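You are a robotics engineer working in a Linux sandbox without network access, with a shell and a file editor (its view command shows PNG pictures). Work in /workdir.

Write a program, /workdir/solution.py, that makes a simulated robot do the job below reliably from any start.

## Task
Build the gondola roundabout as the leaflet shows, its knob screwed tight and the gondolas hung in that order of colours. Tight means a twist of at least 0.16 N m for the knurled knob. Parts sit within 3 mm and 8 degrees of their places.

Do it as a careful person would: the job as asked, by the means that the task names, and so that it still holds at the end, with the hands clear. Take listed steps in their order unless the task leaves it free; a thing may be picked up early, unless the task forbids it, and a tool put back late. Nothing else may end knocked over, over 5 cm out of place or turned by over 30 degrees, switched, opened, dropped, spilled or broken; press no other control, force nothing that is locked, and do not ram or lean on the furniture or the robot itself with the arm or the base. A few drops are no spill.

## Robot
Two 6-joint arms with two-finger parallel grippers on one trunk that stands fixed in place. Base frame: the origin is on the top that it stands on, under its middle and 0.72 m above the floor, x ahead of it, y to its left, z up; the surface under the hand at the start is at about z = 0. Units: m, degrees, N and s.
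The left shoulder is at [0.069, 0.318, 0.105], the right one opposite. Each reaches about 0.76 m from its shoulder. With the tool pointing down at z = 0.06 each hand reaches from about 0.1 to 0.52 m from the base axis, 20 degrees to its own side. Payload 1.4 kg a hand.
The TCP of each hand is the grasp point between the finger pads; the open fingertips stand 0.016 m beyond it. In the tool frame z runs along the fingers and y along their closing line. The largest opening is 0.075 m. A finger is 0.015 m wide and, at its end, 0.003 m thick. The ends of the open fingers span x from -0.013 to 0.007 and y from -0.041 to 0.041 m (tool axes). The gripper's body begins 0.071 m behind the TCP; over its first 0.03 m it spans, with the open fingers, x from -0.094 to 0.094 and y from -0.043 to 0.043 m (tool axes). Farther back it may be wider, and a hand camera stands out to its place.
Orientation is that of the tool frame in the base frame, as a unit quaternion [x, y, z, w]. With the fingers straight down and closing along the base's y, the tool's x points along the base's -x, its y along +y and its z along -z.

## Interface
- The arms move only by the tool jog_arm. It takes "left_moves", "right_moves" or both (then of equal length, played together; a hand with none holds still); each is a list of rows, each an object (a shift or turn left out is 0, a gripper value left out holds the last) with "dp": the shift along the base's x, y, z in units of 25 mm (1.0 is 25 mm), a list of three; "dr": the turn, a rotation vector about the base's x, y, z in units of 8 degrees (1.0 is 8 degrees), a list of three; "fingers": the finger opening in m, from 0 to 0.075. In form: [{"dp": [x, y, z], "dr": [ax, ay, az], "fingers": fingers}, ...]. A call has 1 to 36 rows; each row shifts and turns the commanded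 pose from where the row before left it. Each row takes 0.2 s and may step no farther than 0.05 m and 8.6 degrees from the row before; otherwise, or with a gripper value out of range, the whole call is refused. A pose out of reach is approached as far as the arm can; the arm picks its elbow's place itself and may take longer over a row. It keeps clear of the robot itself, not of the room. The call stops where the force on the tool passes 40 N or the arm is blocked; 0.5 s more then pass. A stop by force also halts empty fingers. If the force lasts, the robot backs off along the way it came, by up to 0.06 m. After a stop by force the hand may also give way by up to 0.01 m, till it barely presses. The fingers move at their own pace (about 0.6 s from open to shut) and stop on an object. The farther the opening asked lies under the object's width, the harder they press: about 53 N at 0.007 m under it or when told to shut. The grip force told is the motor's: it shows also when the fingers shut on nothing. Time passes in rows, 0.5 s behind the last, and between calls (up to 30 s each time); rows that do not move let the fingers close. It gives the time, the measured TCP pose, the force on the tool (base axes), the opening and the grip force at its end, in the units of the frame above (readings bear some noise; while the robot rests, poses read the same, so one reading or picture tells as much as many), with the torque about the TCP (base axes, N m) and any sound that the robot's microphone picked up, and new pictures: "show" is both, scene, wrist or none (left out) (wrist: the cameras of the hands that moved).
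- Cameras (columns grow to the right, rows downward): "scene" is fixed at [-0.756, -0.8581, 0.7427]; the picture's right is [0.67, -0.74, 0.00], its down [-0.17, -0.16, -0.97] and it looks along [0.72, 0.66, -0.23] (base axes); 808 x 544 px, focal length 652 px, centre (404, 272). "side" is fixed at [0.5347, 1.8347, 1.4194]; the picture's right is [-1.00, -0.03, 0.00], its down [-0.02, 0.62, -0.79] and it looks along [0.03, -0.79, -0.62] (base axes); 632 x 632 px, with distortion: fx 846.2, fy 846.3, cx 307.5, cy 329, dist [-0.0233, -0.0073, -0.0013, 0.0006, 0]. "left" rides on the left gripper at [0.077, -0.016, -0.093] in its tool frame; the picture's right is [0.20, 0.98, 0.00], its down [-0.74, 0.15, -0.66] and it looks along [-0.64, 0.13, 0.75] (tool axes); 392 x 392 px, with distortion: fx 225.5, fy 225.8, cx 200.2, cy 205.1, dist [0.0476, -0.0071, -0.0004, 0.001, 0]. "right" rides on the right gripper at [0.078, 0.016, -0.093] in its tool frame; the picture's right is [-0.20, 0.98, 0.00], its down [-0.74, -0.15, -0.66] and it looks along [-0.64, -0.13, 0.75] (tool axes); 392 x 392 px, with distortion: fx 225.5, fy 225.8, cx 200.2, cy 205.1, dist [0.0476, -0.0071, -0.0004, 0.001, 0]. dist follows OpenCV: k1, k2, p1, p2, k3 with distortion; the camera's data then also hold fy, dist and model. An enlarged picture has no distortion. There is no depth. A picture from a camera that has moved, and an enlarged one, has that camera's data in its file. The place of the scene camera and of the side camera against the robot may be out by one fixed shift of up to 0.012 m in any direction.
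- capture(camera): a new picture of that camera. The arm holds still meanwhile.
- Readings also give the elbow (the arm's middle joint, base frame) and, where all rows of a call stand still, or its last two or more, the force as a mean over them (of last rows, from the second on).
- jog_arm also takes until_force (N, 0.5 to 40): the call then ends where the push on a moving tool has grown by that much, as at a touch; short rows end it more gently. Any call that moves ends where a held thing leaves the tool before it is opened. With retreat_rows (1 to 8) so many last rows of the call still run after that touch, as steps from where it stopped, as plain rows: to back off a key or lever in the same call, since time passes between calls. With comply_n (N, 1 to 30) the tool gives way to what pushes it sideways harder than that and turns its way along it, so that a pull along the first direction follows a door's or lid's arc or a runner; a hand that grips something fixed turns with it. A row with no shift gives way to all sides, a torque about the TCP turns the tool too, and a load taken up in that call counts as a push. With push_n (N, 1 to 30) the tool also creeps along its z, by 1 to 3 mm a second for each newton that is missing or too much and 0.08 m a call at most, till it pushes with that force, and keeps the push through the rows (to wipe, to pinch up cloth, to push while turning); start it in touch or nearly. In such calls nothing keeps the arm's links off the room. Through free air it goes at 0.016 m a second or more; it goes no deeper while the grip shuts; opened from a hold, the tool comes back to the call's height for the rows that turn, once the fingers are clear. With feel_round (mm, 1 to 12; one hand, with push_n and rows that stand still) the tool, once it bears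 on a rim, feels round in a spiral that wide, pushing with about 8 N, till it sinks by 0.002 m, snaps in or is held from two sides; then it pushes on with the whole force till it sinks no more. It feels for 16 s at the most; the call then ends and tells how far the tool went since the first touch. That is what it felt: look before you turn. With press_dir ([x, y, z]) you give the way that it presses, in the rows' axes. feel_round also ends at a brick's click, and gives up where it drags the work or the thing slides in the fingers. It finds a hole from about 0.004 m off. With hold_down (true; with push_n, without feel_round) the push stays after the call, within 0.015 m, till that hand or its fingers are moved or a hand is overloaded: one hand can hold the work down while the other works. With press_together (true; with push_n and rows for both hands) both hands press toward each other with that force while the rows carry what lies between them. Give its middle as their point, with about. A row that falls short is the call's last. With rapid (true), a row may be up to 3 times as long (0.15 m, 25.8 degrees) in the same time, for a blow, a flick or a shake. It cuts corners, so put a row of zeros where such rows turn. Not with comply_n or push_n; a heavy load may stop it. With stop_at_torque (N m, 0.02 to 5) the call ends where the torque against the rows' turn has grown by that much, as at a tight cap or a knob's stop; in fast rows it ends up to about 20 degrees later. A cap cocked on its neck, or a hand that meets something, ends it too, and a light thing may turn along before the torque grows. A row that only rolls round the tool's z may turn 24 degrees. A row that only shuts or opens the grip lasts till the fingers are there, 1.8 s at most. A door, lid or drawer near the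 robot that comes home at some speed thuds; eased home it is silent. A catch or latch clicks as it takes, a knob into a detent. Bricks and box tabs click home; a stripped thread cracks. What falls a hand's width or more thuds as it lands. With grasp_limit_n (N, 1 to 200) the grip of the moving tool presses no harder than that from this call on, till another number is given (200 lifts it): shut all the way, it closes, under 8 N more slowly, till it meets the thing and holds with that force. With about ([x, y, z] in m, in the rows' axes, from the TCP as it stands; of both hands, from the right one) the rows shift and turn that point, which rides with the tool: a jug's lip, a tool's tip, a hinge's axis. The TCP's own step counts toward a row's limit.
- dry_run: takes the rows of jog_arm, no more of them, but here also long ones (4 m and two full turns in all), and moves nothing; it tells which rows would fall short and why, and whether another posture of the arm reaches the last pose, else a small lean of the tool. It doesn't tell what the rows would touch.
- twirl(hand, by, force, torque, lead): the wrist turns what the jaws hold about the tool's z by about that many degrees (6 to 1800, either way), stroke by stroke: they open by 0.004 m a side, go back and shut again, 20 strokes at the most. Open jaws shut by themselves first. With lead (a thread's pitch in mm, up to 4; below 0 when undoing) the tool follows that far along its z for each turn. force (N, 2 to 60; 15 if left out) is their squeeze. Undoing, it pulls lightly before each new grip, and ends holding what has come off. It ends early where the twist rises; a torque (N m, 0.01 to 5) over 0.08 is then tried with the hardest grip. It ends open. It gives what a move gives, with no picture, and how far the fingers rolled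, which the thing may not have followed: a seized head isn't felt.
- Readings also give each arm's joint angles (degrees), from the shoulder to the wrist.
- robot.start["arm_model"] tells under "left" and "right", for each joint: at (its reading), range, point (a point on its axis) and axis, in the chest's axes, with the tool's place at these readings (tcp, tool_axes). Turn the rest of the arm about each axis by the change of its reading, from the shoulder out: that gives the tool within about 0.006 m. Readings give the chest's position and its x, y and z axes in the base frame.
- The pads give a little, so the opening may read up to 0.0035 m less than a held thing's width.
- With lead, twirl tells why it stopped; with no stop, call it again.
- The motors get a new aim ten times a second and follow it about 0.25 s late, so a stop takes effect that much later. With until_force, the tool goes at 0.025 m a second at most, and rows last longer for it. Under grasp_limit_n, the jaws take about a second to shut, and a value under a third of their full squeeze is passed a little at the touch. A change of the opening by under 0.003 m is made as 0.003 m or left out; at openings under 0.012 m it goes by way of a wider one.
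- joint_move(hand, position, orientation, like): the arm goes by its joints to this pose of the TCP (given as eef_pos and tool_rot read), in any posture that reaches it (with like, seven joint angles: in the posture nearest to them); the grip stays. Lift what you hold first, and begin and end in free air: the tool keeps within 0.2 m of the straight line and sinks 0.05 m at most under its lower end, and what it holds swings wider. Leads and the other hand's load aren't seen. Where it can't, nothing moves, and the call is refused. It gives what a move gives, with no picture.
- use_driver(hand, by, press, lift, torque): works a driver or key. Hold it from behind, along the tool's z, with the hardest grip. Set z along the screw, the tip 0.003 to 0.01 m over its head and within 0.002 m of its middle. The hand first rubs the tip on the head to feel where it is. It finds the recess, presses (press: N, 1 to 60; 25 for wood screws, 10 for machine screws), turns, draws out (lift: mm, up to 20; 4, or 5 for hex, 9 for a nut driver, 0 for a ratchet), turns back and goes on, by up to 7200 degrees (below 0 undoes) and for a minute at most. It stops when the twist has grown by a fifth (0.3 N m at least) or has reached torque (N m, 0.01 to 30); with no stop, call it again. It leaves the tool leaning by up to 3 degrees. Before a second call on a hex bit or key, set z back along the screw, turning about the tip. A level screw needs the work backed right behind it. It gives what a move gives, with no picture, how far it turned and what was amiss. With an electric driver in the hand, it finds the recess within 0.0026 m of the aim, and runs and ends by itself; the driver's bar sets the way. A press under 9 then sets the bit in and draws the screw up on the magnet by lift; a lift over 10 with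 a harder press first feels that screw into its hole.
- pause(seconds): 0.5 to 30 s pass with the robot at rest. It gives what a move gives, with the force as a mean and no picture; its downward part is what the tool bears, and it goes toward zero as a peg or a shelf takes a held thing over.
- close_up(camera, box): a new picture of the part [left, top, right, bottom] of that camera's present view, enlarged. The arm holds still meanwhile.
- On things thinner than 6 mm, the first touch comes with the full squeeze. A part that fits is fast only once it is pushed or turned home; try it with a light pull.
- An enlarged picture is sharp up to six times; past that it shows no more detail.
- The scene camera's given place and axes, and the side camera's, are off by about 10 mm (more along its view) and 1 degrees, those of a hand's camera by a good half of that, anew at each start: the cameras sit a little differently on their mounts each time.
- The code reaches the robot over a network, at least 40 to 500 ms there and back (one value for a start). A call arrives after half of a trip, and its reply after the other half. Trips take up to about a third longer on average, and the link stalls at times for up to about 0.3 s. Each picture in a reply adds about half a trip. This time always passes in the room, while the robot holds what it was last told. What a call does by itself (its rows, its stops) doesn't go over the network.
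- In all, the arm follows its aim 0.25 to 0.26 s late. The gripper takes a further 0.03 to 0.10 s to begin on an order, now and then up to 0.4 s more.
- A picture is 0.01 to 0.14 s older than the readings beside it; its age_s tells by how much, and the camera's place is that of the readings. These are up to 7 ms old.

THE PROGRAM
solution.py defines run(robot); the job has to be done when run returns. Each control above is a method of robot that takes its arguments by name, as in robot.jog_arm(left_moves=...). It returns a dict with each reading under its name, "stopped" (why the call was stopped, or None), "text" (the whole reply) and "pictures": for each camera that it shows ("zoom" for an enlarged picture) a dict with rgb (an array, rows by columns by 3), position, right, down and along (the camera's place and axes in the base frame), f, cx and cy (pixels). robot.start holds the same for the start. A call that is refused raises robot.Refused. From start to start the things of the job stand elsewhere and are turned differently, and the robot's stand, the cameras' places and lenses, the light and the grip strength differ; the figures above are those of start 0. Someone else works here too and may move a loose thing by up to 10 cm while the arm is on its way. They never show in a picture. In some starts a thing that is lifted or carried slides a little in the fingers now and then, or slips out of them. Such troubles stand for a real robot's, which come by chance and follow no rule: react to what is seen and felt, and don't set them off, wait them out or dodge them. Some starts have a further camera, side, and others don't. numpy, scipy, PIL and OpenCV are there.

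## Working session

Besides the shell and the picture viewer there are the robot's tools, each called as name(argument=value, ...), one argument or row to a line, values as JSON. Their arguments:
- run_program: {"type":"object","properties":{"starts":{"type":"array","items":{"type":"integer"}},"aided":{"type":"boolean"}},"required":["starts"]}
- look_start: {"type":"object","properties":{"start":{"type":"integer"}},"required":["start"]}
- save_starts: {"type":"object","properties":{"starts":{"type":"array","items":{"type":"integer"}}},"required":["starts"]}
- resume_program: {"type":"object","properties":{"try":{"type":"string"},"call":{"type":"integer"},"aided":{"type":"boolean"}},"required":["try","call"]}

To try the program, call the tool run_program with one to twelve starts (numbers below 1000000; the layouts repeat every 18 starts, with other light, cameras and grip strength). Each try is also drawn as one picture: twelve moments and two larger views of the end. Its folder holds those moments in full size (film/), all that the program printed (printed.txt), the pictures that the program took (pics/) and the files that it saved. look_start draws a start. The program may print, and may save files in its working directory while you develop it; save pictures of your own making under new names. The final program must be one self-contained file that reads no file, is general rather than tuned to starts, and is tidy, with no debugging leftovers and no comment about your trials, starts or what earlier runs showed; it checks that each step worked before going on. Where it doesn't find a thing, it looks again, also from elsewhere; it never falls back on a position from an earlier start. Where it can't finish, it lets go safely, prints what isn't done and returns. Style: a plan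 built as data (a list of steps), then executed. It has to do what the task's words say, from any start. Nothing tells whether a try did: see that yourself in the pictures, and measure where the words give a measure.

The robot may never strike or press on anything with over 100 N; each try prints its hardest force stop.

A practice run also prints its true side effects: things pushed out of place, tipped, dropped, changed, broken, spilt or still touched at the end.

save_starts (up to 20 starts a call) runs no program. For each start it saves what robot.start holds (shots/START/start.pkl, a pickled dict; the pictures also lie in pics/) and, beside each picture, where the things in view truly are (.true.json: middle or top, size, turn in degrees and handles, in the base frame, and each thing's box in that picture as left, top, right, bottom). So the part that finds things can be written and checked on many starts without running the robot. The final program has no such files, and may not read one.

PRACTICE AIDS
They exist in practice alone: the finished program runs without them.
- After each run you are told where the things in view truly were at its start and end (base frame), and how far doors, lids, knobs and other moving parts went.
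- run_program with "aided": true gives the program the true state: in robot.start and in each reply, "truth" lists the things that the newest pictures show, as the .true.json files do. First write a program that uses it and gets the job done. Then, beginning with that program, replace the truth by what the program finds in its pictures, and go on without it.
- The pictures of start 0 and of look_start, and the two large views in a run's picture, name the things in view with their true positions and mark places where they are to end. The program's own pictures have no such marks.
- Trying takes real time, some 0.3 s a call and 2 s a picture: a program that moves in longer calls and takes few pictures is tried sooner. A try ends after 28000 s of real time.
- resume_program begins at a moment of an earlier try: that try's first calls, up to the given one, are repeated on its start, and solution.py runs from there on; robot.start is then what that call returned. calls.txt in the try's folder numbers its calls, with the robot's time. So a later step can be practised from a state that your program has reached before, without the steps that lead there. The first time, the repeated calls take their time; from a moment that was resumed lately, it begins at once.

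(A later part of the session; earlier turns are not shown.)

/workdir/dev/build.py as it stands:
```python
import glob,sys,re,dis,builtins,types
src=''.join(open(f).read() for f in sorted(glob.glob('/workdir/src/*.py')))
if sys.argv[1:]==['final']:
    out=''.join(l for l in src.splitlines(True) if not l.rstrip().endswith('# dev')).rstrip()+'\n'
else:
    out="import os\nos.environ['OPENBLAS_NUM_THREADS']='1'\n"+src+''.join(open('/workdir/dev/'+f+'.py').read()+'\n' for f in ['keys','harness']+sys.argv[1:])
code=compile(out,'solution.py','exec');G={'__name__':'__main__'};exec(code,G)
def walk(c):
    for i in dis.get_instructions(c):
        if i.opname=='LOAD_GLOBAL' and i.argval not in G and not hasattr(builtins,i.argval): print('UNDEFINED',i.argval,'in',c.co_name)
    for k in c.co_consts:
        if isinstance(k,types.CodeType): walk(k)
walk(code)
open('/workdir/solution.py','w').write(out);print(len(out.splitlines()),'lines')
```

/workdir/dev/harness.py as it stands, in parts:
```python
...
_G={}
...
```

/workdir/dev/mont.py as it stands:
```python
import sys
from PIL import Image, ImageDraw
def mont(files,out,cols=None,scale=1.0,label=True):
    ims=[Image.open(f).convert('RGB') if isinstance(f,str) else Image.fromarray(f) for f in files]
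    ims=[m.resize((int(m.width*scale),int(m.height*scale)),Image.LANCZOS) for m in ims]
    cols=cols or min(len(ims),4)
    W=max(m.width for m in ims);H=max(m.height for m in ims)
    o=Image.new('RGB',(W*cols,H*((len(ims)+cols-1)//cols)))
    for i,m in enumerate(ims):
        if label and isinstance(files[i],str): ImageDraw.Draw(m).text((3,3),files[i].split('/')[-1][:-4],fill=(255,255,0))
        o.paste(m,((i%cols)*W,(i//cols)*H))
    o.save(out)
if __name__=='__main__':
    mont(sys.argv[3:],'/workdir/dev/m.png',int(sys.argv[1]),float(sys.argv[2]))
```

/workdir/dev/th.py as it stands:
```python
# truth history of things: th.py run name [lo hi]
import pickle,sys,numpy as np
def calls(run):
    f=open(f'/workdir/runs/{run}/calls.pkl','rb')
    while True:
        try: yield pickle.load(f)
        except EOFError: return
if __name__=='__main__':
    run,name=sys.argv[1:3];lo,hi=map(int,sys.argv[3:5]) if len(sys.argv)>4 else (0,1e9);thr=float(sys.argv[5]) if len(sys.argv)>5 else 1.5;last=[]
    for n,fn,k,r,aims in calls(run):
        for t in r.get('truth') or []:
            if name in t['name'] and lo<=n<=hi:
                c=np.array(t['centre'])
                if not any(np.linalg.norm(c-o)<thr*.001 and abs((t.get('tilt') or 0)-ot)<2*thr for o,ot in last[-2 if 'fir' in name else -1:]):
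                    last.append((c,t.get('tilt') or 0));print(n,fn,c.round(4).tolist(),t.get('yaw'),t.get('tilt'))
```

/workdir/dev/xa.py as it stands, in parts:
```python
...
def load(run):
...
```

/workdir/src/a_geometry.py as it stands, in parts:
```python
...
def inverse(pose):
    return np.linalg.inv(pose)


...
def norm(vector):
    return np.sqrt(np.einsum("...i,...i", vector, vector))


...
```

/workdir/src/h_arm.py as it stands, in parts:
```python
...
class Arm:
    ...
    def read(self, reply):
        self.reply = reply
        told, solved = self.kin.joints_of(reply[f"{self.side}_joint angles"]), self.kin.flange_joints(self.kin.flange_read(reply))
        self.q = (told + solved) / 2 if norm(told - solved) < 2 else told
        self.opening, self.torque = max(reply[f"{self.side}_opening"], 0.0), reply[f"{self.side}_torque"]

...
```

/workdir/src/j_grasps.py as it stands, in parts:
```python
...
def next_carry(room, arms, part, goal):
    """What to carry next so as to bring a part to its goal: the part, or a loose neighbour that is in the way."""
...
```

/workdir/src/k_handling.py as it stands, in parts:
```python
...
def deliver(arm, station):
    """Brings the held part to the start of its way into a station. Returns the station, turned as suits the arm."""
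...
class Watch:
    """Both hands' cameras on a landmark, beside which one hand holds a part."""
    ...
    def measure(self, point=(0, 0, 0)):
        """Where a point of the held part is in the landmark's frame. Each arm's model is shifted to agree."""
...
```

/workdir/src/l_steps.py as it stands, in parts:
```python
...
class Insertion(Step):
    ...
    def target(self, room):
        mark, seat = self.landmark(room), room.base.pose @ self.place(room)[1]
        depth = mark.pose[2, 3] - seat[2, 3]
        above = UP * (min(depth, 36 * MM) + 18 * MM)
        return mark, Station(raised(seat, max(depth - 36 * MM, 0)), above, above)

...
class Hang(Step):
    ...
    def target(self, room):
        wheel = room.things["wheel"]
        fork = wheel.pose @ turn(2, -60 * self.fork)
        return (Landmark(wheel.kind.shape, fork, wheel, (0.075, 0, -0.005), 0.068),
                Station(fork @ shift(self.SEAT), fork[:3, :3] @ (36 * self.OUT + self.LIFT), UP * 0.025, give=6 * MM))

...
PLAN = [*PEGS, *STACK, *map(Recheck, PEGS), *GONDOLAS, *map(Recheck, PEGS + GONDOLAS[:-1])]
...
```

```bash
cd /workdir/dev && cat > t45.py <<'E'
from th import *
import glob
for run in sys.argv[1:]:
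  for p in sorted(glob.glob(f'/workdir/runs/{run}*/calls.pkl')):
    run=p.split('/')[-2];held={};tot=0;cnt=0;out=[]
    for n,fn,k,r,aims in calls(run):
        if 'time_s' not in r: continue
        for h in('left','right'):
            rows=k.get(h+'_moves') or []
            if rows and 'fingers' in rows[0]:
                if rows[0]['fingers']==0 and r[h+'_opening']>.004 and h not in held: held[h]=(r['time_s'],np.array(r[h+'_eef_pos']),n);cnt+=1
                elif rows[0]['fingers']>0 and h in held: tot+=r['time_s']-held.pop(h)[0]
            if rows and 'left the tool' in str(r['stopped']) and h in held:
                t,p0,n0=held.pop(h);out.append('  call %d t=%.0f grip#%d +%.1fs +%d calls moved %s to %s rows %d %s'%(n,r['time_s'],cnt,r['time_s']-t,n-n0,((np.array(r[h+'_eef_pos'])-p0)*1000).round(),r[h+'_eef_pos'],len(rows),r['stopped'][8:18]))
    print(run,'grips',cnt,'held %.0f s'%tot,*out,sep='\n' if out else ' ') if 0 else print(run,'grips',cnt,'held %.0f s'%tot,''.join('\n'+o for o in out))
E
python t45.py 036 037 038
```

```text
036_start19 grips 40 held 863 s 
036_start20 grips 41 held 857 s 
036_start21 grips 36 held 593 s 
036_start25 grips 55 held 1004 s 
036_start26 grips 8 held 271 s 
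036_start27 grips 36 held 580 s 
036_start28 grips 58 held 962 s 
  call 160 t=422 grip#1 +2.1s +1 calls moved [-2. -0. 35.] to [0.4613, 0.3449, 0.1065] rows 6 in row 6 (
  call 372 t=813 grip#6 +5.4s +3 calls moved [  97. -153.  122.] to [0.4007, 0.4248, 0.1624] rows 13 in row 8 (
036_start30 grips 39 held 812 s 
036_start31 grips 37 held 549 s 
  call 509 t=984 grip#12 +1.6s +1 calls moved [ 0. -1. 34.] to [0.3569, -0.0644, 0.0757] rows 6 in row 6 (
  call 819 t=1632 grip#37 +12.6s +4 calls moved [ -65. -450.  138.] to [0.3833, 0.0408, 0.2299] rows 21 in row 18 
036_start34 grips 40 held 871 s 
  call 799 t=1718 grip#33 +5.5s +1 calls moved [ 7. 12. 16.] to [0.3158, 0.3498, 0.2205] rows 22 in row 15 
037_start28 grips 41 held 873 s 
038_start22 grips 44 held 1360 s 
038_start29 grips 51 held 1033 s 
  call 381 t=818 grip#7 +9.9s +4 calls moved [ 137. -245.  255.] to [0.3099, 0.315, 0.2903] rows 22 in row 19 
  call 981 t=1996 grip#40 +10.9s +3 calls moved [-2. -7.  8.] to [0.2565, 0.1929, 0.2016] rows 5 in row 5 (
  call 1331 t=2647 grip#46 +5.8s +3 calls moved [ 36.  83. 143.] to [0.2972, 0.0932, 0.2312] rows 15 in row 8 (
  call 1471 t=2930 grip#49 +5.0s +3 calls moved [ 40. -47.  66.] to [0.3133, 0.4314, 0.1524] rows 9 in row 5 (
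038_start35 grips 1 held 0 s 
  call 158 t=386 grip#1 +9.8s +4 calls moved [-167. -226.   53.] to [0.247, 0.2704, 0.1241] rows 15 in row 11 
038_start39 grips 40 held 907 s 
```

```bash
cd /workdir/dev && cat x16.py; grep -a "=====" ../runs/038_start39/log.txt | cut -c1-80 | sed -n '9,16p'; python - <<'E'
from lib import *
from lib import _G
_G['log']=sys.stdout
B=load(sorted(glob.glob('../runs/038_start39/k*_step.pkl'))[3])
room=B.room;step=PLAN[3];mark,goal=step.target(room);part=room.things[step.name]
c=next_carry(room,B.arms,part,goal);arm=c.arm;arm.load=part;arm.load_in_tool=inverse(c.tool_in_part);part.pose=None
for a in B.arms: a.follow=lambda r,a=a:setattr(a,'q',r[-1])
st=deliver(arm,goal);W=Watch(arm,st,mark)
views,tool,lit,mark,_=load(sorted(glob.glob('../runs/038_start39/k*measure_fir_2.pkl'))[0])
arm.q=views[1].q;arm.load_in_tool=lit
for a,v in zip((arm.other,arm),views): a.look=lambda *x,v=v:v
print(W.measure())
E
```

```text
def fix(B,s):
    r=B.room;F_=load(f'/workdir/dev/found{s%18}.pkl').room
    if not hasattr(r,'leaflet'): r.leaflet=r.things['leaflet']=Thing('leaflet',KINDS['leaflet'],r.tray.pose@inverse(F_.tray.pose)@F_.leaflet.pose)
    return B
def run(robot):
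    folder,n,first,last=open('/workdir/dev/resume.txt').read().split()
    b=fix(resume_state(robot,f'/workdir/runs/{folder}/k{int(n):04d}_step.pkl'),int(folder[9:]));_G['robot'].n=int(n)
    try:
        for step in PLAN[int(first):int(last)]:
            if not b.carry_out(step): break
        b.clear_hands()
    except Exception: debug(_tb.format_exc())
    keep('end',b)
Step.attempts=2

[529 t1136 c46] ===== SlideOnMast(name='short sleeve', height=109, yaw=0) 0
[572 t1217 c49] ===== SlideOnMast(name='ring', height=133, yaw=0) 0
[616 t1299 c51] ===== SlideOnMast(name='wheel', height=142, yaw=-90) 0
[670 t1400 c54] ===== StartOnThread(name='knob', height=174.5, yaw=0) 0
[746 t1539 c58] ===== Tighten(name='knob', height=167.5, twist=0.16) 0
[929 t1937 c62] ===== Recheck(step=Plug(name='blue flag', socket='near right')) 
[943 t1966 c63] ===== Recheck(step=Plug(name='red flag', socket='near left')) 0
[952 t1992 c66] ===== Recheck(step=Plug(name='fir 1', socket='far right')) 0
carry fir 2 left grip 0 tilt 24 cost 1.615 0.866 (array([0.345, 0.271, 0.017]), array([0.004, 0.   , 1.   ]))
measure [(0.61, 0.6, 0.69), (0.62, 0.61, 0.69)] [1.67, 0.86, -0.04] mm [-0.38, 0.81, -1.38] deg [[-0.8, -0.4, 0.7], [0.3, 0.8, 0.8]] [ 0.  0. -0.]
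[0.001 0.001 0.019]
```

```bash
cd /workdir && rm -rf runs/0[0-2]*/pics runs/0[0-3]*/film; python dev/build.py && df -h /workdir | tail -1 && du -sh runs dev
```

```text
2752 lines
/dev/vda        252G  7.8G   74G  10% /
5.5G	runs
819M	dev
```

run_program(
  starts=[36,37,38,41,42,43,44,45,50,53],
  aided=true,
)

```text
start 36: the program ran to its end; ended at 2778 s after 1521 calls; force stops 0; side effects: none; picture: runs/039_start36/film.png
truly, at the start (base frame, m): roundabout base middle [0.31, 0.345, 0.098], turned -90.0 degrees; toy fir middle [0.444, 0.721, 0.044], turned 26.0 degrees; toy fir middle [0.377, 0.502, 0.044], turned -14.0 degrees; red slalom flag middle [0.415, 0.564, 0.041], turned -90.0 degrees; blue slalom flag middle [0.415, 0.496, 0.041], turned -90.0 degrees; station house middle [0.256, 0.725, 0.024], turned 24.0 degrees; station roof middle [0.23, 0.59, 0.02], turned -90.0 degrees; long mast sleeve middle [0.245, 0.532, 0.027], turned -157.0 degrees; short mast sleeve middle [0.216, -0.194, 0.021], turned 81.0 degrees; bearing ring middle [0.236, -0.018, 0.014], turned 102.0 degrees; lift wheel middle [0.353, -0.212, 0.021], turned 88.0 degrees; red gondola middle [0.454, 0.623, 0.046], turned 91.0 degrees; yellow gondola middle [0.288, 0.048, 0.046], turned -111.0 degrees; blue gondola middle [0.342, 0.653, 0.046], turned -29.0 degrees; green gondola middle [0.283, 0.206, 0.046], turned 71.0 degrees; orange gondola middle [0.311, 0.584, 0.046], turned 113.0 degrees
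truly, at the end (base frame, m): roundabout base middle [0.309, 0.345, 0.098], turned -91.0 degrees; toy fir middle [0.388, 0.423, 0.054], turned -18.0 degrees; toy fir middle [0.386, 0.266, 0.054], turned -18.0 degrees; red slalom flag middle [0.231, 0.425, 0.051], turned -91.0 degrees; blue slalom flag middle [0.23, 0.269, 0.051], turned -92.0 degrees; station house middle [0.308, 0.346, 0.046], turned -26.0 degrees; station roof middle [0.309, 0.346, 0.072], turned -134.0 degrees; long mast sleeve middle [0.309, 0.345, 0.101], turned 169.0 degrees; short mast sleeve middle [0.309, 0.345, 0.131], turned 175.0 degrees; bearing ring middle [0.309, 0.346, 0.147], turned 175.0 degrees; lift wheel middle [0.309, 0.346, 0.164], turned 149.0 degrees; red gondola middle [0.245, 0.384, 0.137], turned 41.0 degrees; yellow gondola middle [0.242, 0.309, 0.136], turned -57.0 degrees; blue gondola middle [0.307, 0.27, 0.137], turned -145.0 degrees; green gondola middle [0.374, 0.306, 0.137], turned 69.0 degrees; orange gondola middle [0.376, 0.383, 0.137], turned 83.0 degrees
Tighten(name='knob', height=167.5, twist=0.16): the knob is not down on the wheel
The roundabout is built.

start 37: the program ran to its end; ended at 2480 s after 1341 calls; force stops 0; side effects: none; picture: runs/039_start37/film.png
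truly, at the start (base frame, m): roundabout base middle [0.26, 0.195, 0.098], turned -90.0 degrees; toy fir middle [0.403, 0.565, 0.044], turned 150.0 degrees; toy fir middle [0.403, 0.482, 0.044], turned -42.0 degrees; red slalom flag middle [0.365, 0.414, 0.041], turned -90.0 degrees; blue slalom flag middle [0.365, 0.346, 0.041], turned -90.0 degrees; station house middle [0.124, 0.555, 0.023], turned -109.0 degrees; station roof middle [0.18, 0.44, 0.02], turned -90.0 degrees; long mast sleeve middle [0.207, 0.337, 0.027], turned -117.0 degrees; short mast sleeve middle [0.192, -0.201, 0.021], turned -66.0 degrees; bearing ring middle [0.151, -0.172, 0.014], turned -78.0 degrees; lift wheel middle [0.285, -0.324, 0.021], turned -93.0 degrees; red gondola middle [0.321, 0.359, 0.046], turned -91.0 degrees; yellow gondola middle [0.253, -0.145, 0.046], turned 25.0 degrees; blue gondola middle [0.258, 0.583, 0.046], turned 151.0 degrees; green gondola middle [0.325, -0.135, 0.046], turned 48.0 degrees; orange gondola middle [0.481, 0.346, 0.017], turned -90.0 degrees
truly, at the end (base frame, m): roundabout base middle [0.26, 0.195, 0.098], turned -90.0 degrees; toy fir middle [0.338, 0.117, 0.054], turned 102.0 degrees; toy fir middle [0.338, 0.273, 0.054], turned -81.0 degrees; red slalom flag middle [0.183, 0.273, 0.051], turned 90.0 degrees; blue slalom flag middle [0.182, 0.117, 0.051], turned -90.0 degrees; station house middle [0.261, 0.195, 0.046], turned 64.0 degrees; station roof middle [0.26, 0.195, 0.072], turned -133.0 degrees; long mast sleeve middle [0.26, 0.195, 0.101], turned 155.0 degrees; short mast sleeve middle [0.261, 0.194, 0.131], turned -20.0 degrees; bearing ring middle [0.261, 0.195, 0.147], turned -26.0 degrees; lift wheel middle [0.261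, 0.195, 0.164], turned -32.0 degrees; red gondola middle [0.197, 0.236, 0.137], turned -106.0 degrees; yellow gondola middle [0.193, 0.158, 0.136], turned 73.0 degrees; blue gondola middle [0.258, 0.119, 0.137], turned 19.0 degrees; green gondola middle [0.326, 0.153, 0.137], turned 82.0 degrees; orange gondola middle [0.329, 0.231, 0.137], turned -37.0 degrees
SlideOnMast(name='wheel', height=142, yaw=-90): the wheel is not where it should be
The roundabout is built.

start 38: the program ran to its end; ended at 2719 s after 1554 calls; force stops 0; side effects: none; picture: runs/039_start38/film.png
truly, at the start (base frame, m): roundabout base middle [0.36, 0.145, 0.098], turned -90.0 degrees; toy fir middle [0.519, 0.489, 0.035], turned 86.0 degrees; toy fir middle [0.519, 0.436, 0.035], turned 26.0 degrees; red slalom flag middle [0.465, 0.364, 0.041], turned -90.0 degrees; blue slalom flag middle [0.465, 0.296, 0.041], turned -90.0 degrees; station house middle [0.362, 0.412, 0.024], turned 104.0 degrees; station roof middle [0.28, 0.39, 0.02], turned -90.0 degrees; long mast sleeve middle [0.28, 0.305, 0.027], turned -90.0 degrees; short mast sleeve middle [0.201, -0.275, 0.01], turned 102.0 degrees; bearing ring middle [0.272, -0.323, 0.014], turned -105.0 degrees; lift wheel middle [0.412, -0.393, 0.021], turned 92.0 degrees; red gondola middle [0.447, 0.461, 0.046], turned -28.0 degrees; yellow gondola middle [0.317, -0.156, 0.046], turned -118.0 degrees; blue gondola middle [0.36, 0.601, 0.017], turned 3.0 degrees; green gondola middle [0.429, -0.21, 0.046], turned 142.0 degrees; orange gondola middle [0.506, 0.376, 0.046], turned -102.0 degrees
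truly, at the end (base frame, m): roundabout base middle [0.36, 0.145, 0.098], turned -90.0 degrees; toy fir middle [0.438, 0.223, 0.054], turned 70.0 degrees; toy fir middle [0.438, 0.066, 0.054], turned -68.0 degrees; red slalom flag middle [0.282, 0.222, 0.051], turned -91.0 degrees; blue slalom flag middle [0.282, 0.067, 0.051], turned -90.0 degrees; station house middle [0.36, 0.144, 0.046], turned 59.0 degrees; station roof middle [0.361, 0.145, 0.072], turned -140.0 degrees; long mast sleeve middle [0.36, 0.145, 0.101], turned -124.0 degrees; short mast sleeve middle [0.36, 0.145, 0.131], turned 67.0 degrees; bearing ring middle [0.36, 0.145, 0.147], turned -72.0 degrees; lift wheel middle [0.36, 0.145, 0.164], turned 104.0 degrees; red gondola middle [0.34, 0.22, 0.137], turned -134.0 degrees; yellow gondola middle [0.289, 0.167, 0.137], turned -98.0 degrees; blue gondola middle [0.306, 0.092, 0.137], turned -163.0 degrees; green gondola middle [0.379, 0.072, 0.136], turned -178.0 degrees; orange gondola middle [0.432, 0.126, 0.137], turned -152.0 degrees
SlideOnMast(name='short sleeve', height=109, yaw=0): the short sleeve does not go in
SlideOnMast(name='wheel', height=142, yaw=-90): the wheel does not go in
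Hang(name='green gondola', fork=5): the green gondola could not be lined up
Hang(name='green gondola', fork=5): the green gondola does not go into its fork
The roundabout is built.

start 41: the program ran to its end; ended at 3258 s after 1627 calls; force stops 0; side effects: none; picture: runs/039_start41/film.png
truly, at the start (base frame, m): roundabout base middle [0.26, 0.195, 0.098], turned -90.0 degrees; toy fir middle [0.49, 0.324, 0.014], turned 92.0 degrees; toy fir middle [0.311, 0.562, 0.044], turned 152.0 degrees; red slalom flag middle [0.365, 0.414, 0.041], turned -90.0 degrees; blue slalom flag middle [0.365, 0.346, 0.041], turned -90.0 degrees; station house middle [0.14, 0.552, 0.024], turned 161.0 degrees; station roof middle [0.18, 0.44, 0.02], turned -90.0 degrees; long mast sleeve middle [0.197, 0.351, 0.027], turned 7.0 degrees; short mast sleeve middle [0.201, -0.222, 0.021], turned 108.0 degrees; bearing ring middle [-0.046, -0.208, 0.005], turned -147.0 degrees; lift wheel middle [0.31, -0.29, 0.021], turned -90.0 degrees; red gondola middle [0.3, 0.448, 0.046], turned -23.0 degrees; yellow gondola middle [0.241, -0.145, 0.046], turned -126.0 degrees; blue gondola middle [0.246, 0.584, 0.046], turned -129.0 degrees; green gondola middle [0.373, -0.151, 0.046], turned -150.0 degrees; orange gondola middle [0.484, 0.378, 0.017], turned -93.0 degrees
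truly, at the end (base frame, m): roundabout base middle [0.26, 0.194, 0.098], turned -90.0 degrees; toy fir middle [0.338, 0.272, 0.054], turned 45.0 degrees; toy fir middle [0.338, 0.117, 0.054], turned 110.0 degrees; red slalom flag middle [0.182, 0.273, 0.051], turned 91.0 degrees; blue slalom flag middle [0.182, 0.116, 0.051], turned -88.0 degrees; station house middle [0.26, 0.195, 0.046], turned 59.0 degrees; station roof middle [0.261, 0.195, 0.072], turned 147.0 degrees; long mast sleeve middle [0.259, 0.195, 0.101], turned -71.0 degrees; short mast sleeve middle [0.26, 0.194, 0.131], turned 146.0 degrees; bearing ring middle [0.26, 0.194, 0.147], turned -7.0 degrees; lift wheel middle [0.261, 0.195, 0.164], turned -29.0 degrees; red gondola middle [0.194, 0.231, 0.137], turned -78.0 degrees; yellow gondola middle [0.196, 0.154, 0.136], turned -76.0 degrees; blue gondola middle [0.263, 0.118, 0.137], turned 103.0 degrees; green gondola middle [0.327, 0.158, 0.137], turned -121.0 degrees; orange gondola middle [0.326, 0.235, 0.137], turned -121.0 degrees
SlideOnMast(name='wheel', height=142, yaw=-90): the wheel does not go in
Plug(name='blue flag', socket='near right'): the blue flag and its place are not both to be seen
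Plug(name='blue flag', socket='near right'): the blue flag and its place are not both to be seen
The roundabout is built.

start 42: the program ran to its end; ended at 2945 s after 1470 calls; force stops 0; side effects: none; picture: runs/039_start42/film.png
truly, at the start (base frame, m): roundabout base middle [0.36, 0.295, 0.098], turned -90.0 degrees; toy fir middle [0.427, 0.644, 0.044], turned -23.0 degrees; toy fir middle [0.451, 0.559, 0.044], turned 2.0 degrees; red slalom flag middle [0.465, 0.514, 0.041], turned -90.0 degrees; blue slalom flag middle [0.465, 0.446, 0.041], turned -90.0 degrees; station house middle [0.277, 0.683, 0.024], turned 22.0 degrees; station roof middle [0.313, 0.541, 0.02], turned 82.0 degrees; long mast sleeve middle [0.307, 0.443, 0.027], turned -171.0 degrees; short mast sleeve middle [0.157, -0.154, 0.012], turned 26.0 degrees; bearing ring middle [0.261, -0.057, 0.014], turned 26.0 degrees; lift wheel middle [0.417, -0.285, 0.021], turned -100.0 degrees; red gondola middle [0.59, 0.641, 0.017], turned 88.0 degrees; yellow gondola middle [0.11, -0.007, 0.037], turned 55.0 degrees; blue gondola middle [0.328, 0.608, 0.046], turned -21.0 degrees; green gondola middle [0.451, -0.11, 0.046], turned -78.0 degrees; orange gondola middle [0.581, 0.486, 0.017], turned -85.0 degrees
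truly, at the end (base frame, m): roundabout base middle [0.36, 0.295, 0.098], turned -90.0 degrees; toy fir middle [0.438, 0.217, 0.054], turned -96.0 degrees; toy fir middle [0.439, 0.373, 0.054], turned -44.0 degrees; red slalom flag middle [0.283, 0.373, 0.051], turned -91.0 degrees; blue slalom flag middle [0.282, 0.217, 0.051], turned -91.0 degrees; station house middle [0.36, 0.296, 0.046], turned -28.0 degrees; station roof middle [0.361, 0.295, 0.072], turned 24.0 degrees; long mast sleeve middle [0.361, 0.295, 0.101], turned 123.0 degrees; short mast sleeve middle [0.361, 0.295, 0.131], turned 144.0 degrees; bearing ring middle [0.361, 0.295, 0.147], turned 86.0 degrees; lift wheel middle [0.361, 0.295, 0.164], turned 29.0 degrees; red gondola middle [0.296, 0.334, 0.137], turned -16.0 degrees; yellow gondola middle [0.295, 0.258, 0.137], turned 154.0 degrees; blue gondola middle [0.358, 0.22, 0.137], turned -127.0 degrees; green gondola middle [0.425, 0.256, 0.137], turned -48.0 degrees; orange gondola middle [0.429, 0.334, 0.137], turned -32.0 degrees
Plug(name='red flag', socket='near left'): the red flag does not go in
SlideOnMast(name='short sleeve', height=109, yaw=0): the short sleeve is not where it should be
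The roundabout is built.

start 43: the program ran to its end; ended at 3316 s after 1679 calls; force stops 0; side effects: none; picture: runs/039_start43/film.png
truly, at the start (base frame, m): roundabout base middle [0.36, 0.145, 0.098], turned -90.0 degrees; toy fir middle [0.432, 0.479, 0.044], turned 96.0 degrees; toy fir middle [0.5, 0.427, 0.044], turned -166.0 degrees; red slalom flag middle [0.465, 0.364, 0.041], turned -90.0 degrees; blue slalom flag middle [0.465, 0.296, 0.041], turned -90.0 degrees; station house middle [0.293, 0.526, 0.024], turned -2.0 degrees; station roof middle [0.188, 0.469, 0.011], turned -112.0 degrees; long mast sleeve middle [0.312, 0.339, 0.027], turned -153.0 degrees; bearing ring middle [0.236, -0.213, 0.014], turned -114.0 degrees; lift wheel middle [0.391, -0.403, 0.021], turned -83.0 degrees; red gondola middle [0.423, 0.296, 0.046], turned 4.0 degrees; yellow gondola middle [0.332, -0.152, 0.046], turned -92.0 degrees; blue gondola middle [0.369, 0.613, 0.017], turned 4.0 degrees; green gondola middle [0.476, -0.217, 0.046], turned -113.0 degrees; orange gondola middle [0.338, 0.452, 0.046], turned -108.0 degrees; purple gondola middle [0.375, 0.295, 0.046], turned -90.0 degrees
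truly, at the end (base frame, m): roundabout base middle [0.36, 0.144, 0.098], turned -90.0 degrees; toy fir middle [0.438, 0.066, 0.054], turned 42.0 degrees; toy fir middle [0.438, 0.222, 0.054], turned -178.0 degrees; red slalom flag middle [0.283, 0.223, 0.051], turned -89.0 degrees; blue slalom flag middle [0.285, 0.065, 0.051], turned -90.0 degrees; station house middle [0.36, 0.145, 0.046], turned -78.0 degrees; station roof middle [0.36, 0.144, 0.072], turned 152.0 degrees; long mast sleeve middle [0.36, 0.144, 0.101], turned 179.0 degrees; bearing ring middle [0.361, 0.145, 0.147], turned -75.0 degrees; lift wheel middle [0.361, 0.145, 0.164], turned -44.0 degrees; red gondola middle [0.306, 0.197, 0.137], turned -11.0 degrees; yellow gondola middle [0.286, 0.124, 0.137], turned -31.0 degrees; blue gondola middle [0.342, 0.071, 0.137], turned -159.0 degrees; green gondola middle [0.415, 0.092, 0.137], turned -70.0 degrees; orange gondola middle [0.433, 0.167, 0.137], turned -132.0 degrees; purple gondola middle [0.379, 0.218, 0.137], turned -91.0 degrees
SlideOnMast(name='wheel', height=142, yaw=-90): the wheel does not go in
Hang(name='blue gondola', fork=0): the blue gondola and its place are not both to be seen
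Recheck(step=Plug(name='red flag', socket='near left')): the red flag is not where it should be
The roundabout is built.

start 44: the program ran to its end; ended at 2329 s after 1288 calls; force stops 0; side effects: none; picture: runs/039_start44/film.png
truly, at the start (base frame, m): roundabout base middle [0.36, 0.195, 0.098], turned -90.0 degrees; toy fir middle [0.482, 0.554, 0.044], turned 107.0 degrees; toy fir middle [0.501, 0.495, 0.044], turned 141.0 degrees; red slalom flag middle [0.465, 0.414, 0.041], turned -90.0 degrees; blue slalom flag middle [0.465, 0.346, 0.041], turned -90.0 degrees; station house middle [0.402, 0.464, 0.024], turned -41.0 degrees; station roof middle [0.314, 0.461, 0.02], turned 179.0 degrees; long mast sleeve middle [0.28, 0.355, 0.027], turned -90.0 degrees; short mast sleeve middle [0.201, -0.133, 0.01], turned -90.0 degrees; bearing ring middle [0.136, -0.245, 0.005], turned 36.0 degrees; lift wheel middle [0.4, -0.38, 0.021], turned 14.0 degrees; red gondola middle [0.558, 0.38, 0.017], turned 102.0 degrees; yellow gondola middle [0.35, -0.157, 0.046], turned 71.0 degrees; blue gondola middle [0.286, 0.564, 0.046], turned 3.0 degrees; green gondola middle [0.486, -0.19, 0.046], turned 12.0 degrees; orange gondola middle [0.425, 0.373, 0.046], turned -170.0 degrees
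truly, at the end (base frame, m): roundabout base middle [0.36, 0.195, 0.098], turned -90.0 degrees; toy fir middle [0.439, 0.273, 0.054], turned 110.0 degrees; toy fir middle [0.438, 0.116, 0.054], turned 84.0 degrees; red slalom flag middle [0.283, 0.273, 0.051], turned -90.0 degrees; blue slalom flag middle [0.282, 0.117, 0.051], turned -92.0 degrees; station house middle [0.359, 0.195, 0.046], turned -75.0 degrees; station roof middle [0.36, 0.194, 0.072], turned 134.0 degrees; long mast sleeve middle [0.36, 0.195, 0.101], turned -82.0 degrees; short mast sleeve middle [0.36, 0.195, 0.131], turned -36.0 degrees; bearing ring middle [0.36, 0.195, 0.147], turned -134.0 degrees; lift wheel middle [0.361, 0.195, 0.164], turned 147.0 degrees; red gondola middle [0.296, 0.237, 0.137], turned -30.0 degrees; yellow gondola middle [0.293, 0.159, 0.137], turned 136.0 degrees; blue gondola middle [0.357, 0.119, 0.137], turned -118.0 degrees; green gondola middle [0.425, 0.155, 0.137], turned 66.0 degrees; orange gondola middle [0.427, 0.23, 0.137], turned -163.0 degrees
The roundabout is built.

start 45: the program ran to its end; ended at 2644 s after 1533 calls; force stops 0; side effects: none; picture: runs/039_start45/film.png
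truly, at the start (base frame, m): roundabout base middle [0.26, 0.195, 0.098], turned -90.0 degrees; toy fir middle [0.226, 0.367, 0.044], turned 22.0 degrees; toy fir middle [0.42, 0.415, 0.035], turned 13.0 degrees; red slalom flag middle [0.365, 0.414, 0.041], turned -90.0 degrees; blue slalom flag middle [0.365, 0.346, 0.041], turned -90.0 degrees; station house middle [0.145, 0.543, 0.024], turned 173.0 degrees; station roof middle [0.18, 0.44, 0.02], turned -90.0 degrees; long mast sleeve middle [0.18, 0.355, 0.027], turned -90.0 degrees; short mast sleeve middle [0.138, -0.181, 0.021], turned 132.0 degrees; bearing ring middle [-0.007, -0.131, 0.005], turned -157.0 degrees; lift wheel middle [0.31, -0.29, 0.021], turned -90.0 degrees; red gondola middle [0.328, 0.391, 0.046], turned 3.0 degrees; yellow gondola middle [0.195, -0.129, 0.046], turned -139.0 degrees; blue gondola middle [0.296, 0.658, 0.017], turned -5.0 degrees; green gondola middle [0.223, 0.057, 0.046], turned -63.0 degrees; orange gondola middle [0.251, 0.466, 0.046], turned 179.0 degrees
truly, at the end (base frame, m): roundabout base middle [0.26, 0.195, 0.098], turned -90.0 degrees; toy fir middle [0.339, 0.273, 0.054], turned -18.0 degrees; toy fir middle [0.337, 0.118, 0.054], turned -49.0 degrees; red slalom flag middle [0.183, 0.274, 0.051], turned 91.0 degrees; blue slalom flag middle [0.182, 0.117, 0.051], turned -91.0 degrees; station house middle [0.26, 0.196, 0.046], turned 71.0 degrees; station roof middle [0.26, 0.196, 0.072], turned -129.0 degrees; long mast sleeve middle [0.26, 0.196, 0.101], turned -172.0 degrees; short mast sleeve middle [0.261, 0.195, 0.131], turned 172.0 degrees; bearing ring middle [0.26, 0.195, 0.147], turned -116.0 degrees; lift wheel middle [0.261, 0.196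, 0.164], turned -29.0 degrees; red gondola middle [0.192, 0.233, 0.136], turned -42.0 degrees; yellow gondola middle [0.195, 0.155, 0.136], turned -96.0 degrees; blue gondola middle [0.262, 0.121, 0.137], turned -125.0 degrees; green gondola middle [0.327, 0.159, 0.137], turned -14.0 degrees; orange gondola middle [0.327, 0.235, 0.137], turned 149.0 degrees
SlideOnMast(name='ring', height=133, yaw=0): the ring slipped out of the left hand
Hang(name='green gondola', fork=5): the green gondola slipped out of the left hand
The roundabout is built.

start 50: the program ran to its end; ended at 2320 s after 1296 calls; force stops 0; side effects: none; picture: runs/039_start50/film.png
truly, at the start (base frame, m): roundabout base middle [0.36, 0.195, 0.098], turned -90.0 degrees; toy fir middle [0.517, 0.523, 0.035], turned 88.0 degrees; toy fir middle [0.376, 0.664, 0.014], turned 53.0 degrees; red slalom flag middle [0.465, 0.414, 0.041], turned -90.0 degrees; blue slalom flag middle [0.465, 0.346, 0.041], turned -90.0 degrees; station house middle [0.295, 0.57, 0.024], turned 87.0 degrees; station roof middle [0.28, 0.44, 0.02], turned -90.0 degrees; long mast sleeve middle [0.299, 0.362, 0.027], turned 29.0 degrees; short mast sleeve middle [0.167, -0.202, 0.012], turned -165.0 degrees; bearing ring middle [0.22, -0.364, 0.009], turned -130.0 degrees; lift wheel middle [0.41, -0.29, 0.021], turned -90.0 degrees; red gondola middle [0.375, 0.415, 0.046], turned -90.0 degrees; yellow gondola middle [0.332, -0.133, 0.046], turned -72.0 degrees; blue gondola middle [0.435, 0.575, 0.046], turned -163.0 degrees; green gondola middle [0.328, 0.052, 0.046], turned -3.0 degrees; orange gondola middle [0.359, 0.504, 0.046], turned 95.0 degrees
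truly, at the end (base frame, m): roundabout base middle [0.36, 0.195, 0.098], turned -90.0 degrees; toy fir middle [0.439, 0.117, 0.054], turned 41.0 degrees; toy fir middle [0.438, 0.273, 0.054], turned 91.0 degrees; red slalom flag middle [0.282, 0.273, 0.051], turned -88.0 degrees; blue slalom flag middle [0.283, 0.116, 0.051], turned -90.0 degrees; station house middle [0.36, 0.194, 0.046], turned 21.0 degrees; station roof middle [0.361, 0.194, 0.072], turned -137.0 degrees; long mast sleeve middle [0.361, 0.195, 0.101], turned -9.0 degrees; short mast sleeve middle [0.361, 0.195, 0.131], turned -98.0 degrees; bearing ring middle [0.361, 0.195, 0.147], turned -91.0 degrees; lift wheel middle [0.361, 0.195, 0.164], turned -32.0 degrees; red gondola middle [0.295, 0.234, 0.137], turned -133.0 degrees; yellow gondola middle [0.293, 0.158, 0.137], turned -7.0 degrees; blue gondola middle [0.36, 0.118, 0.137], turned 94.0 degrees; green gondola middle [0.426, 0.154, 0.137], turned -23.0 degrees; orange gondola middle [0.428, 0.231, 0.137], turned 75.0 degrees
The roundabout is built.

start 53: the program ran to its end; ended at 3372 s after 1640 calls; force stops 0; side effects: none; picture: runs/039_start53/film.png
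truly, at the start (base frame, m): roundabout base middle [0.31, 0.345, 0.098], turned -90.0 degrees; toy fir middle [0.407, 0.647, 0.044], turned -71.0 degrees; toy fir middle [0.331, 0.499, 0.044], turned -4.0 degrees; red slalom flag middle [0.415, 0.564, 0.041], turned -90.0 degrees; blue slalom flag middle [0.415, 0.496, 0.041], turned -90.0 degrees; station house middle [0.169, 0.696, 0.021], turned 57.0 degrees; station roof middle [0.261, 0.632, 0.02], turned -166.0 degrees; long mast sleeve middle [0.241, 0.486, 0.027], turned 168.0 degrees; short mast sleeve middle [0.214, -0.227, 0.021], turned -136.0 degrees; bearing ring middle [0.018, -0.081, 0.005], turned 6.0 degrees; lift wheel middle [0.363, -0.227, 0.021], turned 83.0 degrees; red gondola middle [0.325, 0.565, 0.046], turned -90.0 degrees; yellow gondola middle [0.255, 0.04, 0.046], turned -125.0 degrees; blue gondola middle [0.536, 0.561, 0.017], turned 89.0 degrees; green gondola middle [0.22, 0.138, 0.046], turned -26.0 degrees; orange gondola middle [0.378, 0.545, 0.046], turned 176.0 degrees
truly, at the end (base frame, m): roundabout base middle [0.308, 0.347, 0.098], turned -91.0 degrees; toy fir middle [0.389, 0.422, 0.054], turned -139.0 degrees; toy fir middle [0.385, 0.267, 0.054], turned -64.0 degrees; red slalom flag middle [0.233, 0.427, 0.051], turned -92.0 degrees; blue slalom flag middle [0.229, 0.27, 0.051], turned -89.0 degrees; station house middle [0.308, 0.347, 0.046], turned -87.0 degrees; station roof middle [0.309, 0.346, 0.072], turned 161.0 degrees; long mast sleeve middle [0.309, 0.346, 0.101], turned 109.0 degrees; short mast sleeve middle [0.309, 0.346, 0.131], turned -64.0 degrees; bearing ring middle [0.309, 0.347, 0.147], turned 116.0 degrees; lift wheel middle [0.309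, 0.347, 0.164], turned 147.0 degrees; red gondola middle [0.245, 0.387, 0.137], turned -146.0 degrees; yellow gondola middle [0.242, 0.313, 0.137], turned -52.0 degrees; blue gondola middle [0.305, 0.27, 0.137], turned 91.0 degrees; green gondola middle [0.374, 0.307, 0.137], turned -14.0 degrees; orange gondola middle [0.377, 0.382, 0.137], turned -158.0 degrees
Plug(name='red flag', socket='near left'): the red flag slipped out of the left hand
Plug(name='red flag', socket='near left'): the red flag could not be lined up
The roundabout is built.
```

```bash
cd /workdir; cp -r src bak/src_v3; ls runs/039_start38/film | tail -4; ls runs/039_start38 | grep -v "^k[0-9]"; python -c "
import cv2;im=cv2.imread('runs/039_start38/film.png');print(im.shape)"
```

```text
08_1396s.png
09_1814s.png
10_2231s.png
11_2719s.png
calls.pkl
calls.txt
film
film.png
log.txt
pics
printed.txt
solution.py
(1000, 1280, 3)
```

View /workdir/runs/039_start38/film.png

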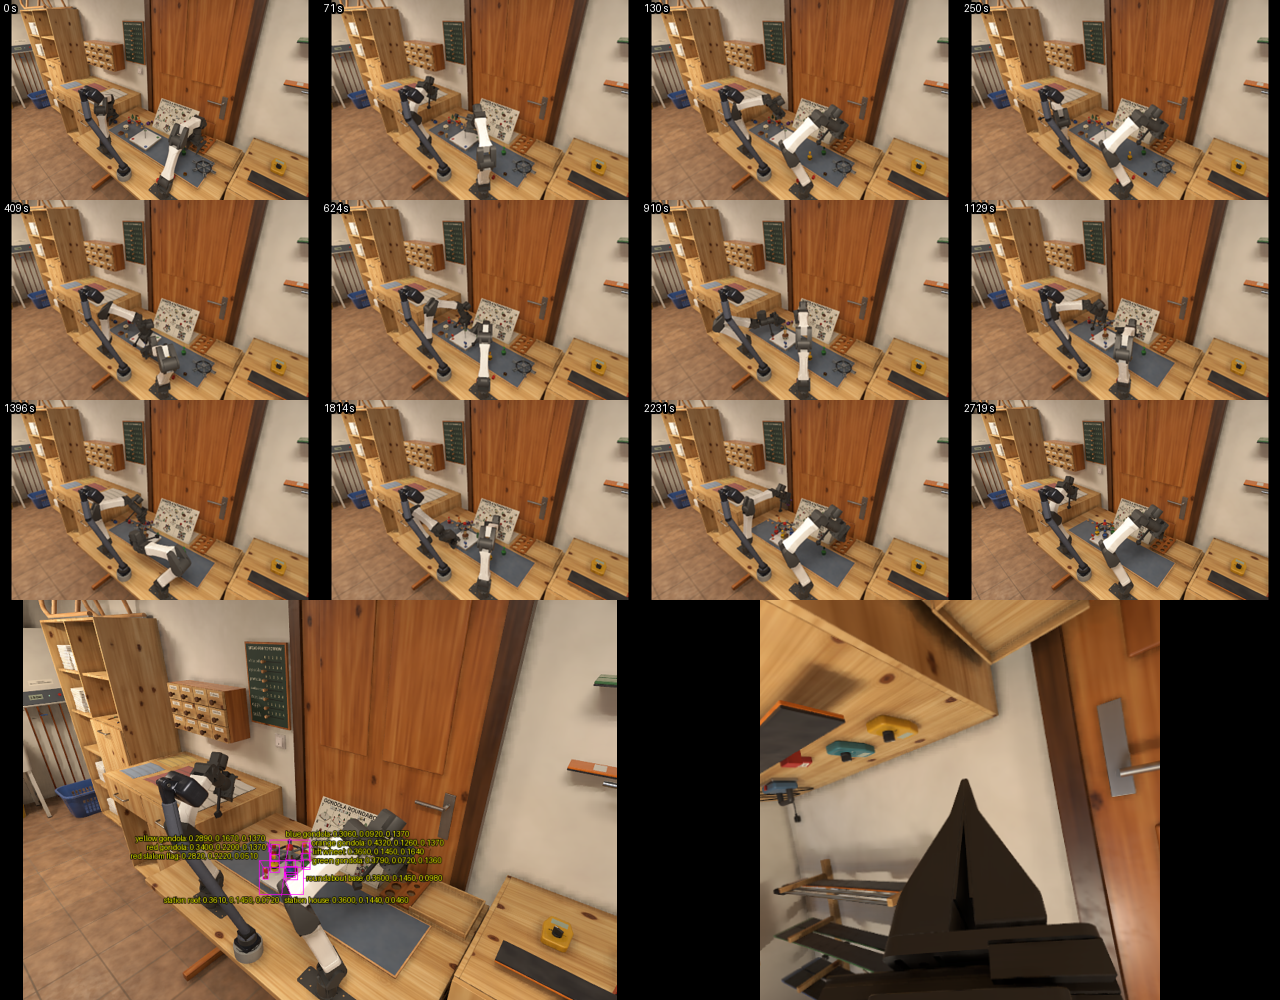

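```bash
cd /workdir/dev && cat > ev.py <<'E'
# ev.py runprefix : final errors from the logged truth
from th import *
import glob
for p in sorted(glob.glob(f'/workdir/runs/{sys.argv[1]}*/calls.pkl')):
    run=p.split('/')[-2];T={}
    for n,fn,k,r,aims in calls(run):
        for t in r.get('truth') or []:
            key=t['name']
            if 'fir' in key and 'roundabout base' in T: key+='LR'[t['centre'][1]<T['roundabout base']['centre'][1]]
            T[key]=t
    b=T['roundabout base'];a=np.radians(b['yaw']+90);R=np.array([[np.cos(a),np.sin(a)],[-np.sin(a),np.cos(a)]]);o=[]
    for k,t in T.items():
        d=R@(np.array(t['centre'])-b['centre'])[:2]*1000
        if 'fir' in k or 'flag' in k: o.append('%s %.1f/%s'%(k[:3]+k[-1],np.linalg.norm(np.abs(d)-78),t.get('tilt')))
        if 'gondola' in k: o.append('%s r%.0f a%.0f/%s'%(k[:3],np.linalg.norm(d),np.degrees(np.arctan2(d[1],d[0])),t.get('tilt')))
        if 'knob' in k: o.append('knob %s'%t['centre'][2])
    print(run,' | '.join(sorted(o,key=lambda s:' r' in s)))
E
python ev.py 039; for r in ../runs/039_start*; do echo $r; grep -a "RETRY\|TROUBLE\|hindered" $r/log.txt | grep -av "torque\|twist" | cut -c1-150; done
```

```text
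039_start36 toyL 1.4/0 | redg 1.5/0 | blug 0.7/0 | toyR 0.5/0 | red r75 a150/0 | yel r76 a-151/0 | blu r75 a-91/0 | gre r76 a-30/0 | ora r77 a31/0
039_start37 toyL 0.0/0 | redg 1.0/0 | blug 0.0/0 | toyR 0.0/0 | red r75 a147/0 | yel r77 a-151/0 | blu r76 a-92/0 | gre r78 a-32/0 | ora r78 a28/0
039_start38 toyL 0.0/0 | redg 1.0/0 | blug 0.0/0 | toyR 1.0/0 | red r78 a105/0 | yel r74 a163/0 | blu r76 a-136/0 | gre r75 a-75/0 | ora r74 a-15/0
039_start41 toyL 0.0/0 | redg 1.0/0 | blug 0.0/0 | toyR 1.0/0 | red r76 a151/0 | yel r75 a-148/0 | blu r76 a-88/0 | gre r76 a-28/0 | ora r78 a32/0
039_start42 toyL 1.0/0 | redg 1.0/0 | blug 0.0/0 | toyR 0.0/0 | red r75 a149/0 | yel r75 a-150/0 | blu r75 a-92/0 | gre r76 a-31/0 | ora r79 a29/0
039_start43 toyL 0.0/0 | redg 1.4/0 | blug 3.2/5 | toyR 0.0/0 | red r76 a136/0 | yel r77 a-165/0 | blu r75 a-104/0 | gre r76 a-43/0 | ora r77 a17/0 | pur r76 a76/0
039_start44 toyL 1.0/0 | redg 1.0/0 | blug 0.0/0 | toyR 1.0/0 | red r77 a147/0 | yel r76 a-152/0 | blu r76 a-92/0 | gre r76 a-32/0 | ora r76 a28/0
039_start45 toyL 1.0/0 | redg 1.4/0 | blug 0.0/0 | toyR 1.4/0 | red r78 a151/0 | yel r76 a-148/0 | blu r74 a-88/0 | gre r76 a-28/0 | ora r78 a31/0
039_start50 toyL 0.0/0 | redg 0.0/0 | blug 1.4/0 | toyR 1.0/0 | red r76 a149/0 | yel r77 a-151/0 | blu r77 a-90/0 | gre r78 a-32/0 | ora r77 a28/0
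039_start53 toyL 2.3/0 | redg 1.8/0 | blug 0.5/0 | toyR 0.8/0 | red r75 a149/0 | yel r74 a-152/0 | blu r77 a-91/0 | gre r77 a-30/0 | ora r77 a28/0
../runs/039_start36
[898 t1660 c64] TROUBLE the knob is not down on the wheel
../runs/039_start37
[508 t960 c58] TROUBLE the wheel is not where it should be
../runs/039_start38
[488 t923 c49] RETRY the short sleeve does not go in
[622 t1142 c56] RETRY the wheel does not go in
[1428 t2512 c142] RETRY the green gondola could not be lined up
[1448 t2541 c145] RETRY the green gondola does not go into its fork
../runs/039_start41
[675 t1440 c109] RETRY the wheel does not go in
[1076 t2218 c126] RETRY the blue flag and its place are not both to be seen
[1513 t3011 c199] RETRY the blue flag and its place are not both to be seen
../runs/039_start42
[208 t479 c37] RETRY the red flag does not go in
[481 t956 c50] TROUBLE the short sleeve is not where it should be
../runs/039_start43
[572 t1206 c55] RETRY the wheel does not go in
[1164 t2340 c97] RETRY the blue gondola and its place are not both to be seen
[1510 t2950 c142] TROUBLE the red flag is not where it should be
../runs/039_start44
../runs/039_start45
[487 t859 c51] TROUBLE the ring slipped out of the left hand
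[1336 t2251 c134] TROUBLE the green gondola slipped out of the left hand
../runs/039_start50
../runs/039_start53
[243 t559 c38] RETRY the red flag slipped out of the left hand
[243 t559 c38] TROUBLE the red flag slipped out of the left hand
[364 t810 c51] RETRY the red flag could not be lined up
```

```bash
cd /workdir/dev && cat > t46.py <<'E'
# peg tilt history together with step and measured offs
from th import *
import glob,re
for p in sorted(glob.glob(f'/workdir/runs/{sys.argv[1]}*/calls.pkl')):
    run=p.split('/')[-2];L=open(p.replace('calls.pkl','log.txt'),errors='ignore').read().split('\n');ev=[];cur=''
    steps=[(int(l.split()[0][1:]),re.sub(r"[(']|name=|step=",' ',l.split('===== ')[1].split(',')[0])) for l in L if '=====' in l]
    last={};base=None
    for n,fn,k,r,aims in calls(run):
        for t in r.get('truth') or []:
            if 'base' in t['name']: base=np.array(t['centre'])
            if ('fir' in t['name'] or 'flag' in t['name']) and base is not None:
                d=np.array(t['centre'])-base
                if np.abs(np.abs(d[:2])-.078).max()<.012 and d[2]<-.042:
                    key=t['name'][:3]+'LR'[int(d[1]<0)]
                    if abs(t['tilt']-last.get(key,0))>=3:
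                        last[key]=t['tilt'];ev.append('%d %s %d (%s)'%(n,key,t['tilt'],' '.join([s for m,s in steps if m<n][-1].split())))
    print(run,'; '.join(ev))
E
python t46.py 039; python t46.py 038
```

```text
039_start36 
039_start37 
039_start38 
039_start41 208 bluR 6 (Plug blue flag); 252 bluR 1 (Plug blue flag)
039_start42 
039_start43 1129 redL 7 (Hang blue gondola); 1129 bluR 5 (Hang blue gondola); 1614 redL 0 (Recheck Plug red flag)
039_start44 
039_start45 
039_start50 
039_start53 175 bluR 5 (Plug blue flag); 212 redL 7 (Plug red flag); 376 redL 1 (Plug red flag); 1071 bluR 0 (Recheck Plug blue flag)
038_start22 
038_start29 
038_start35 
038_start39 
```

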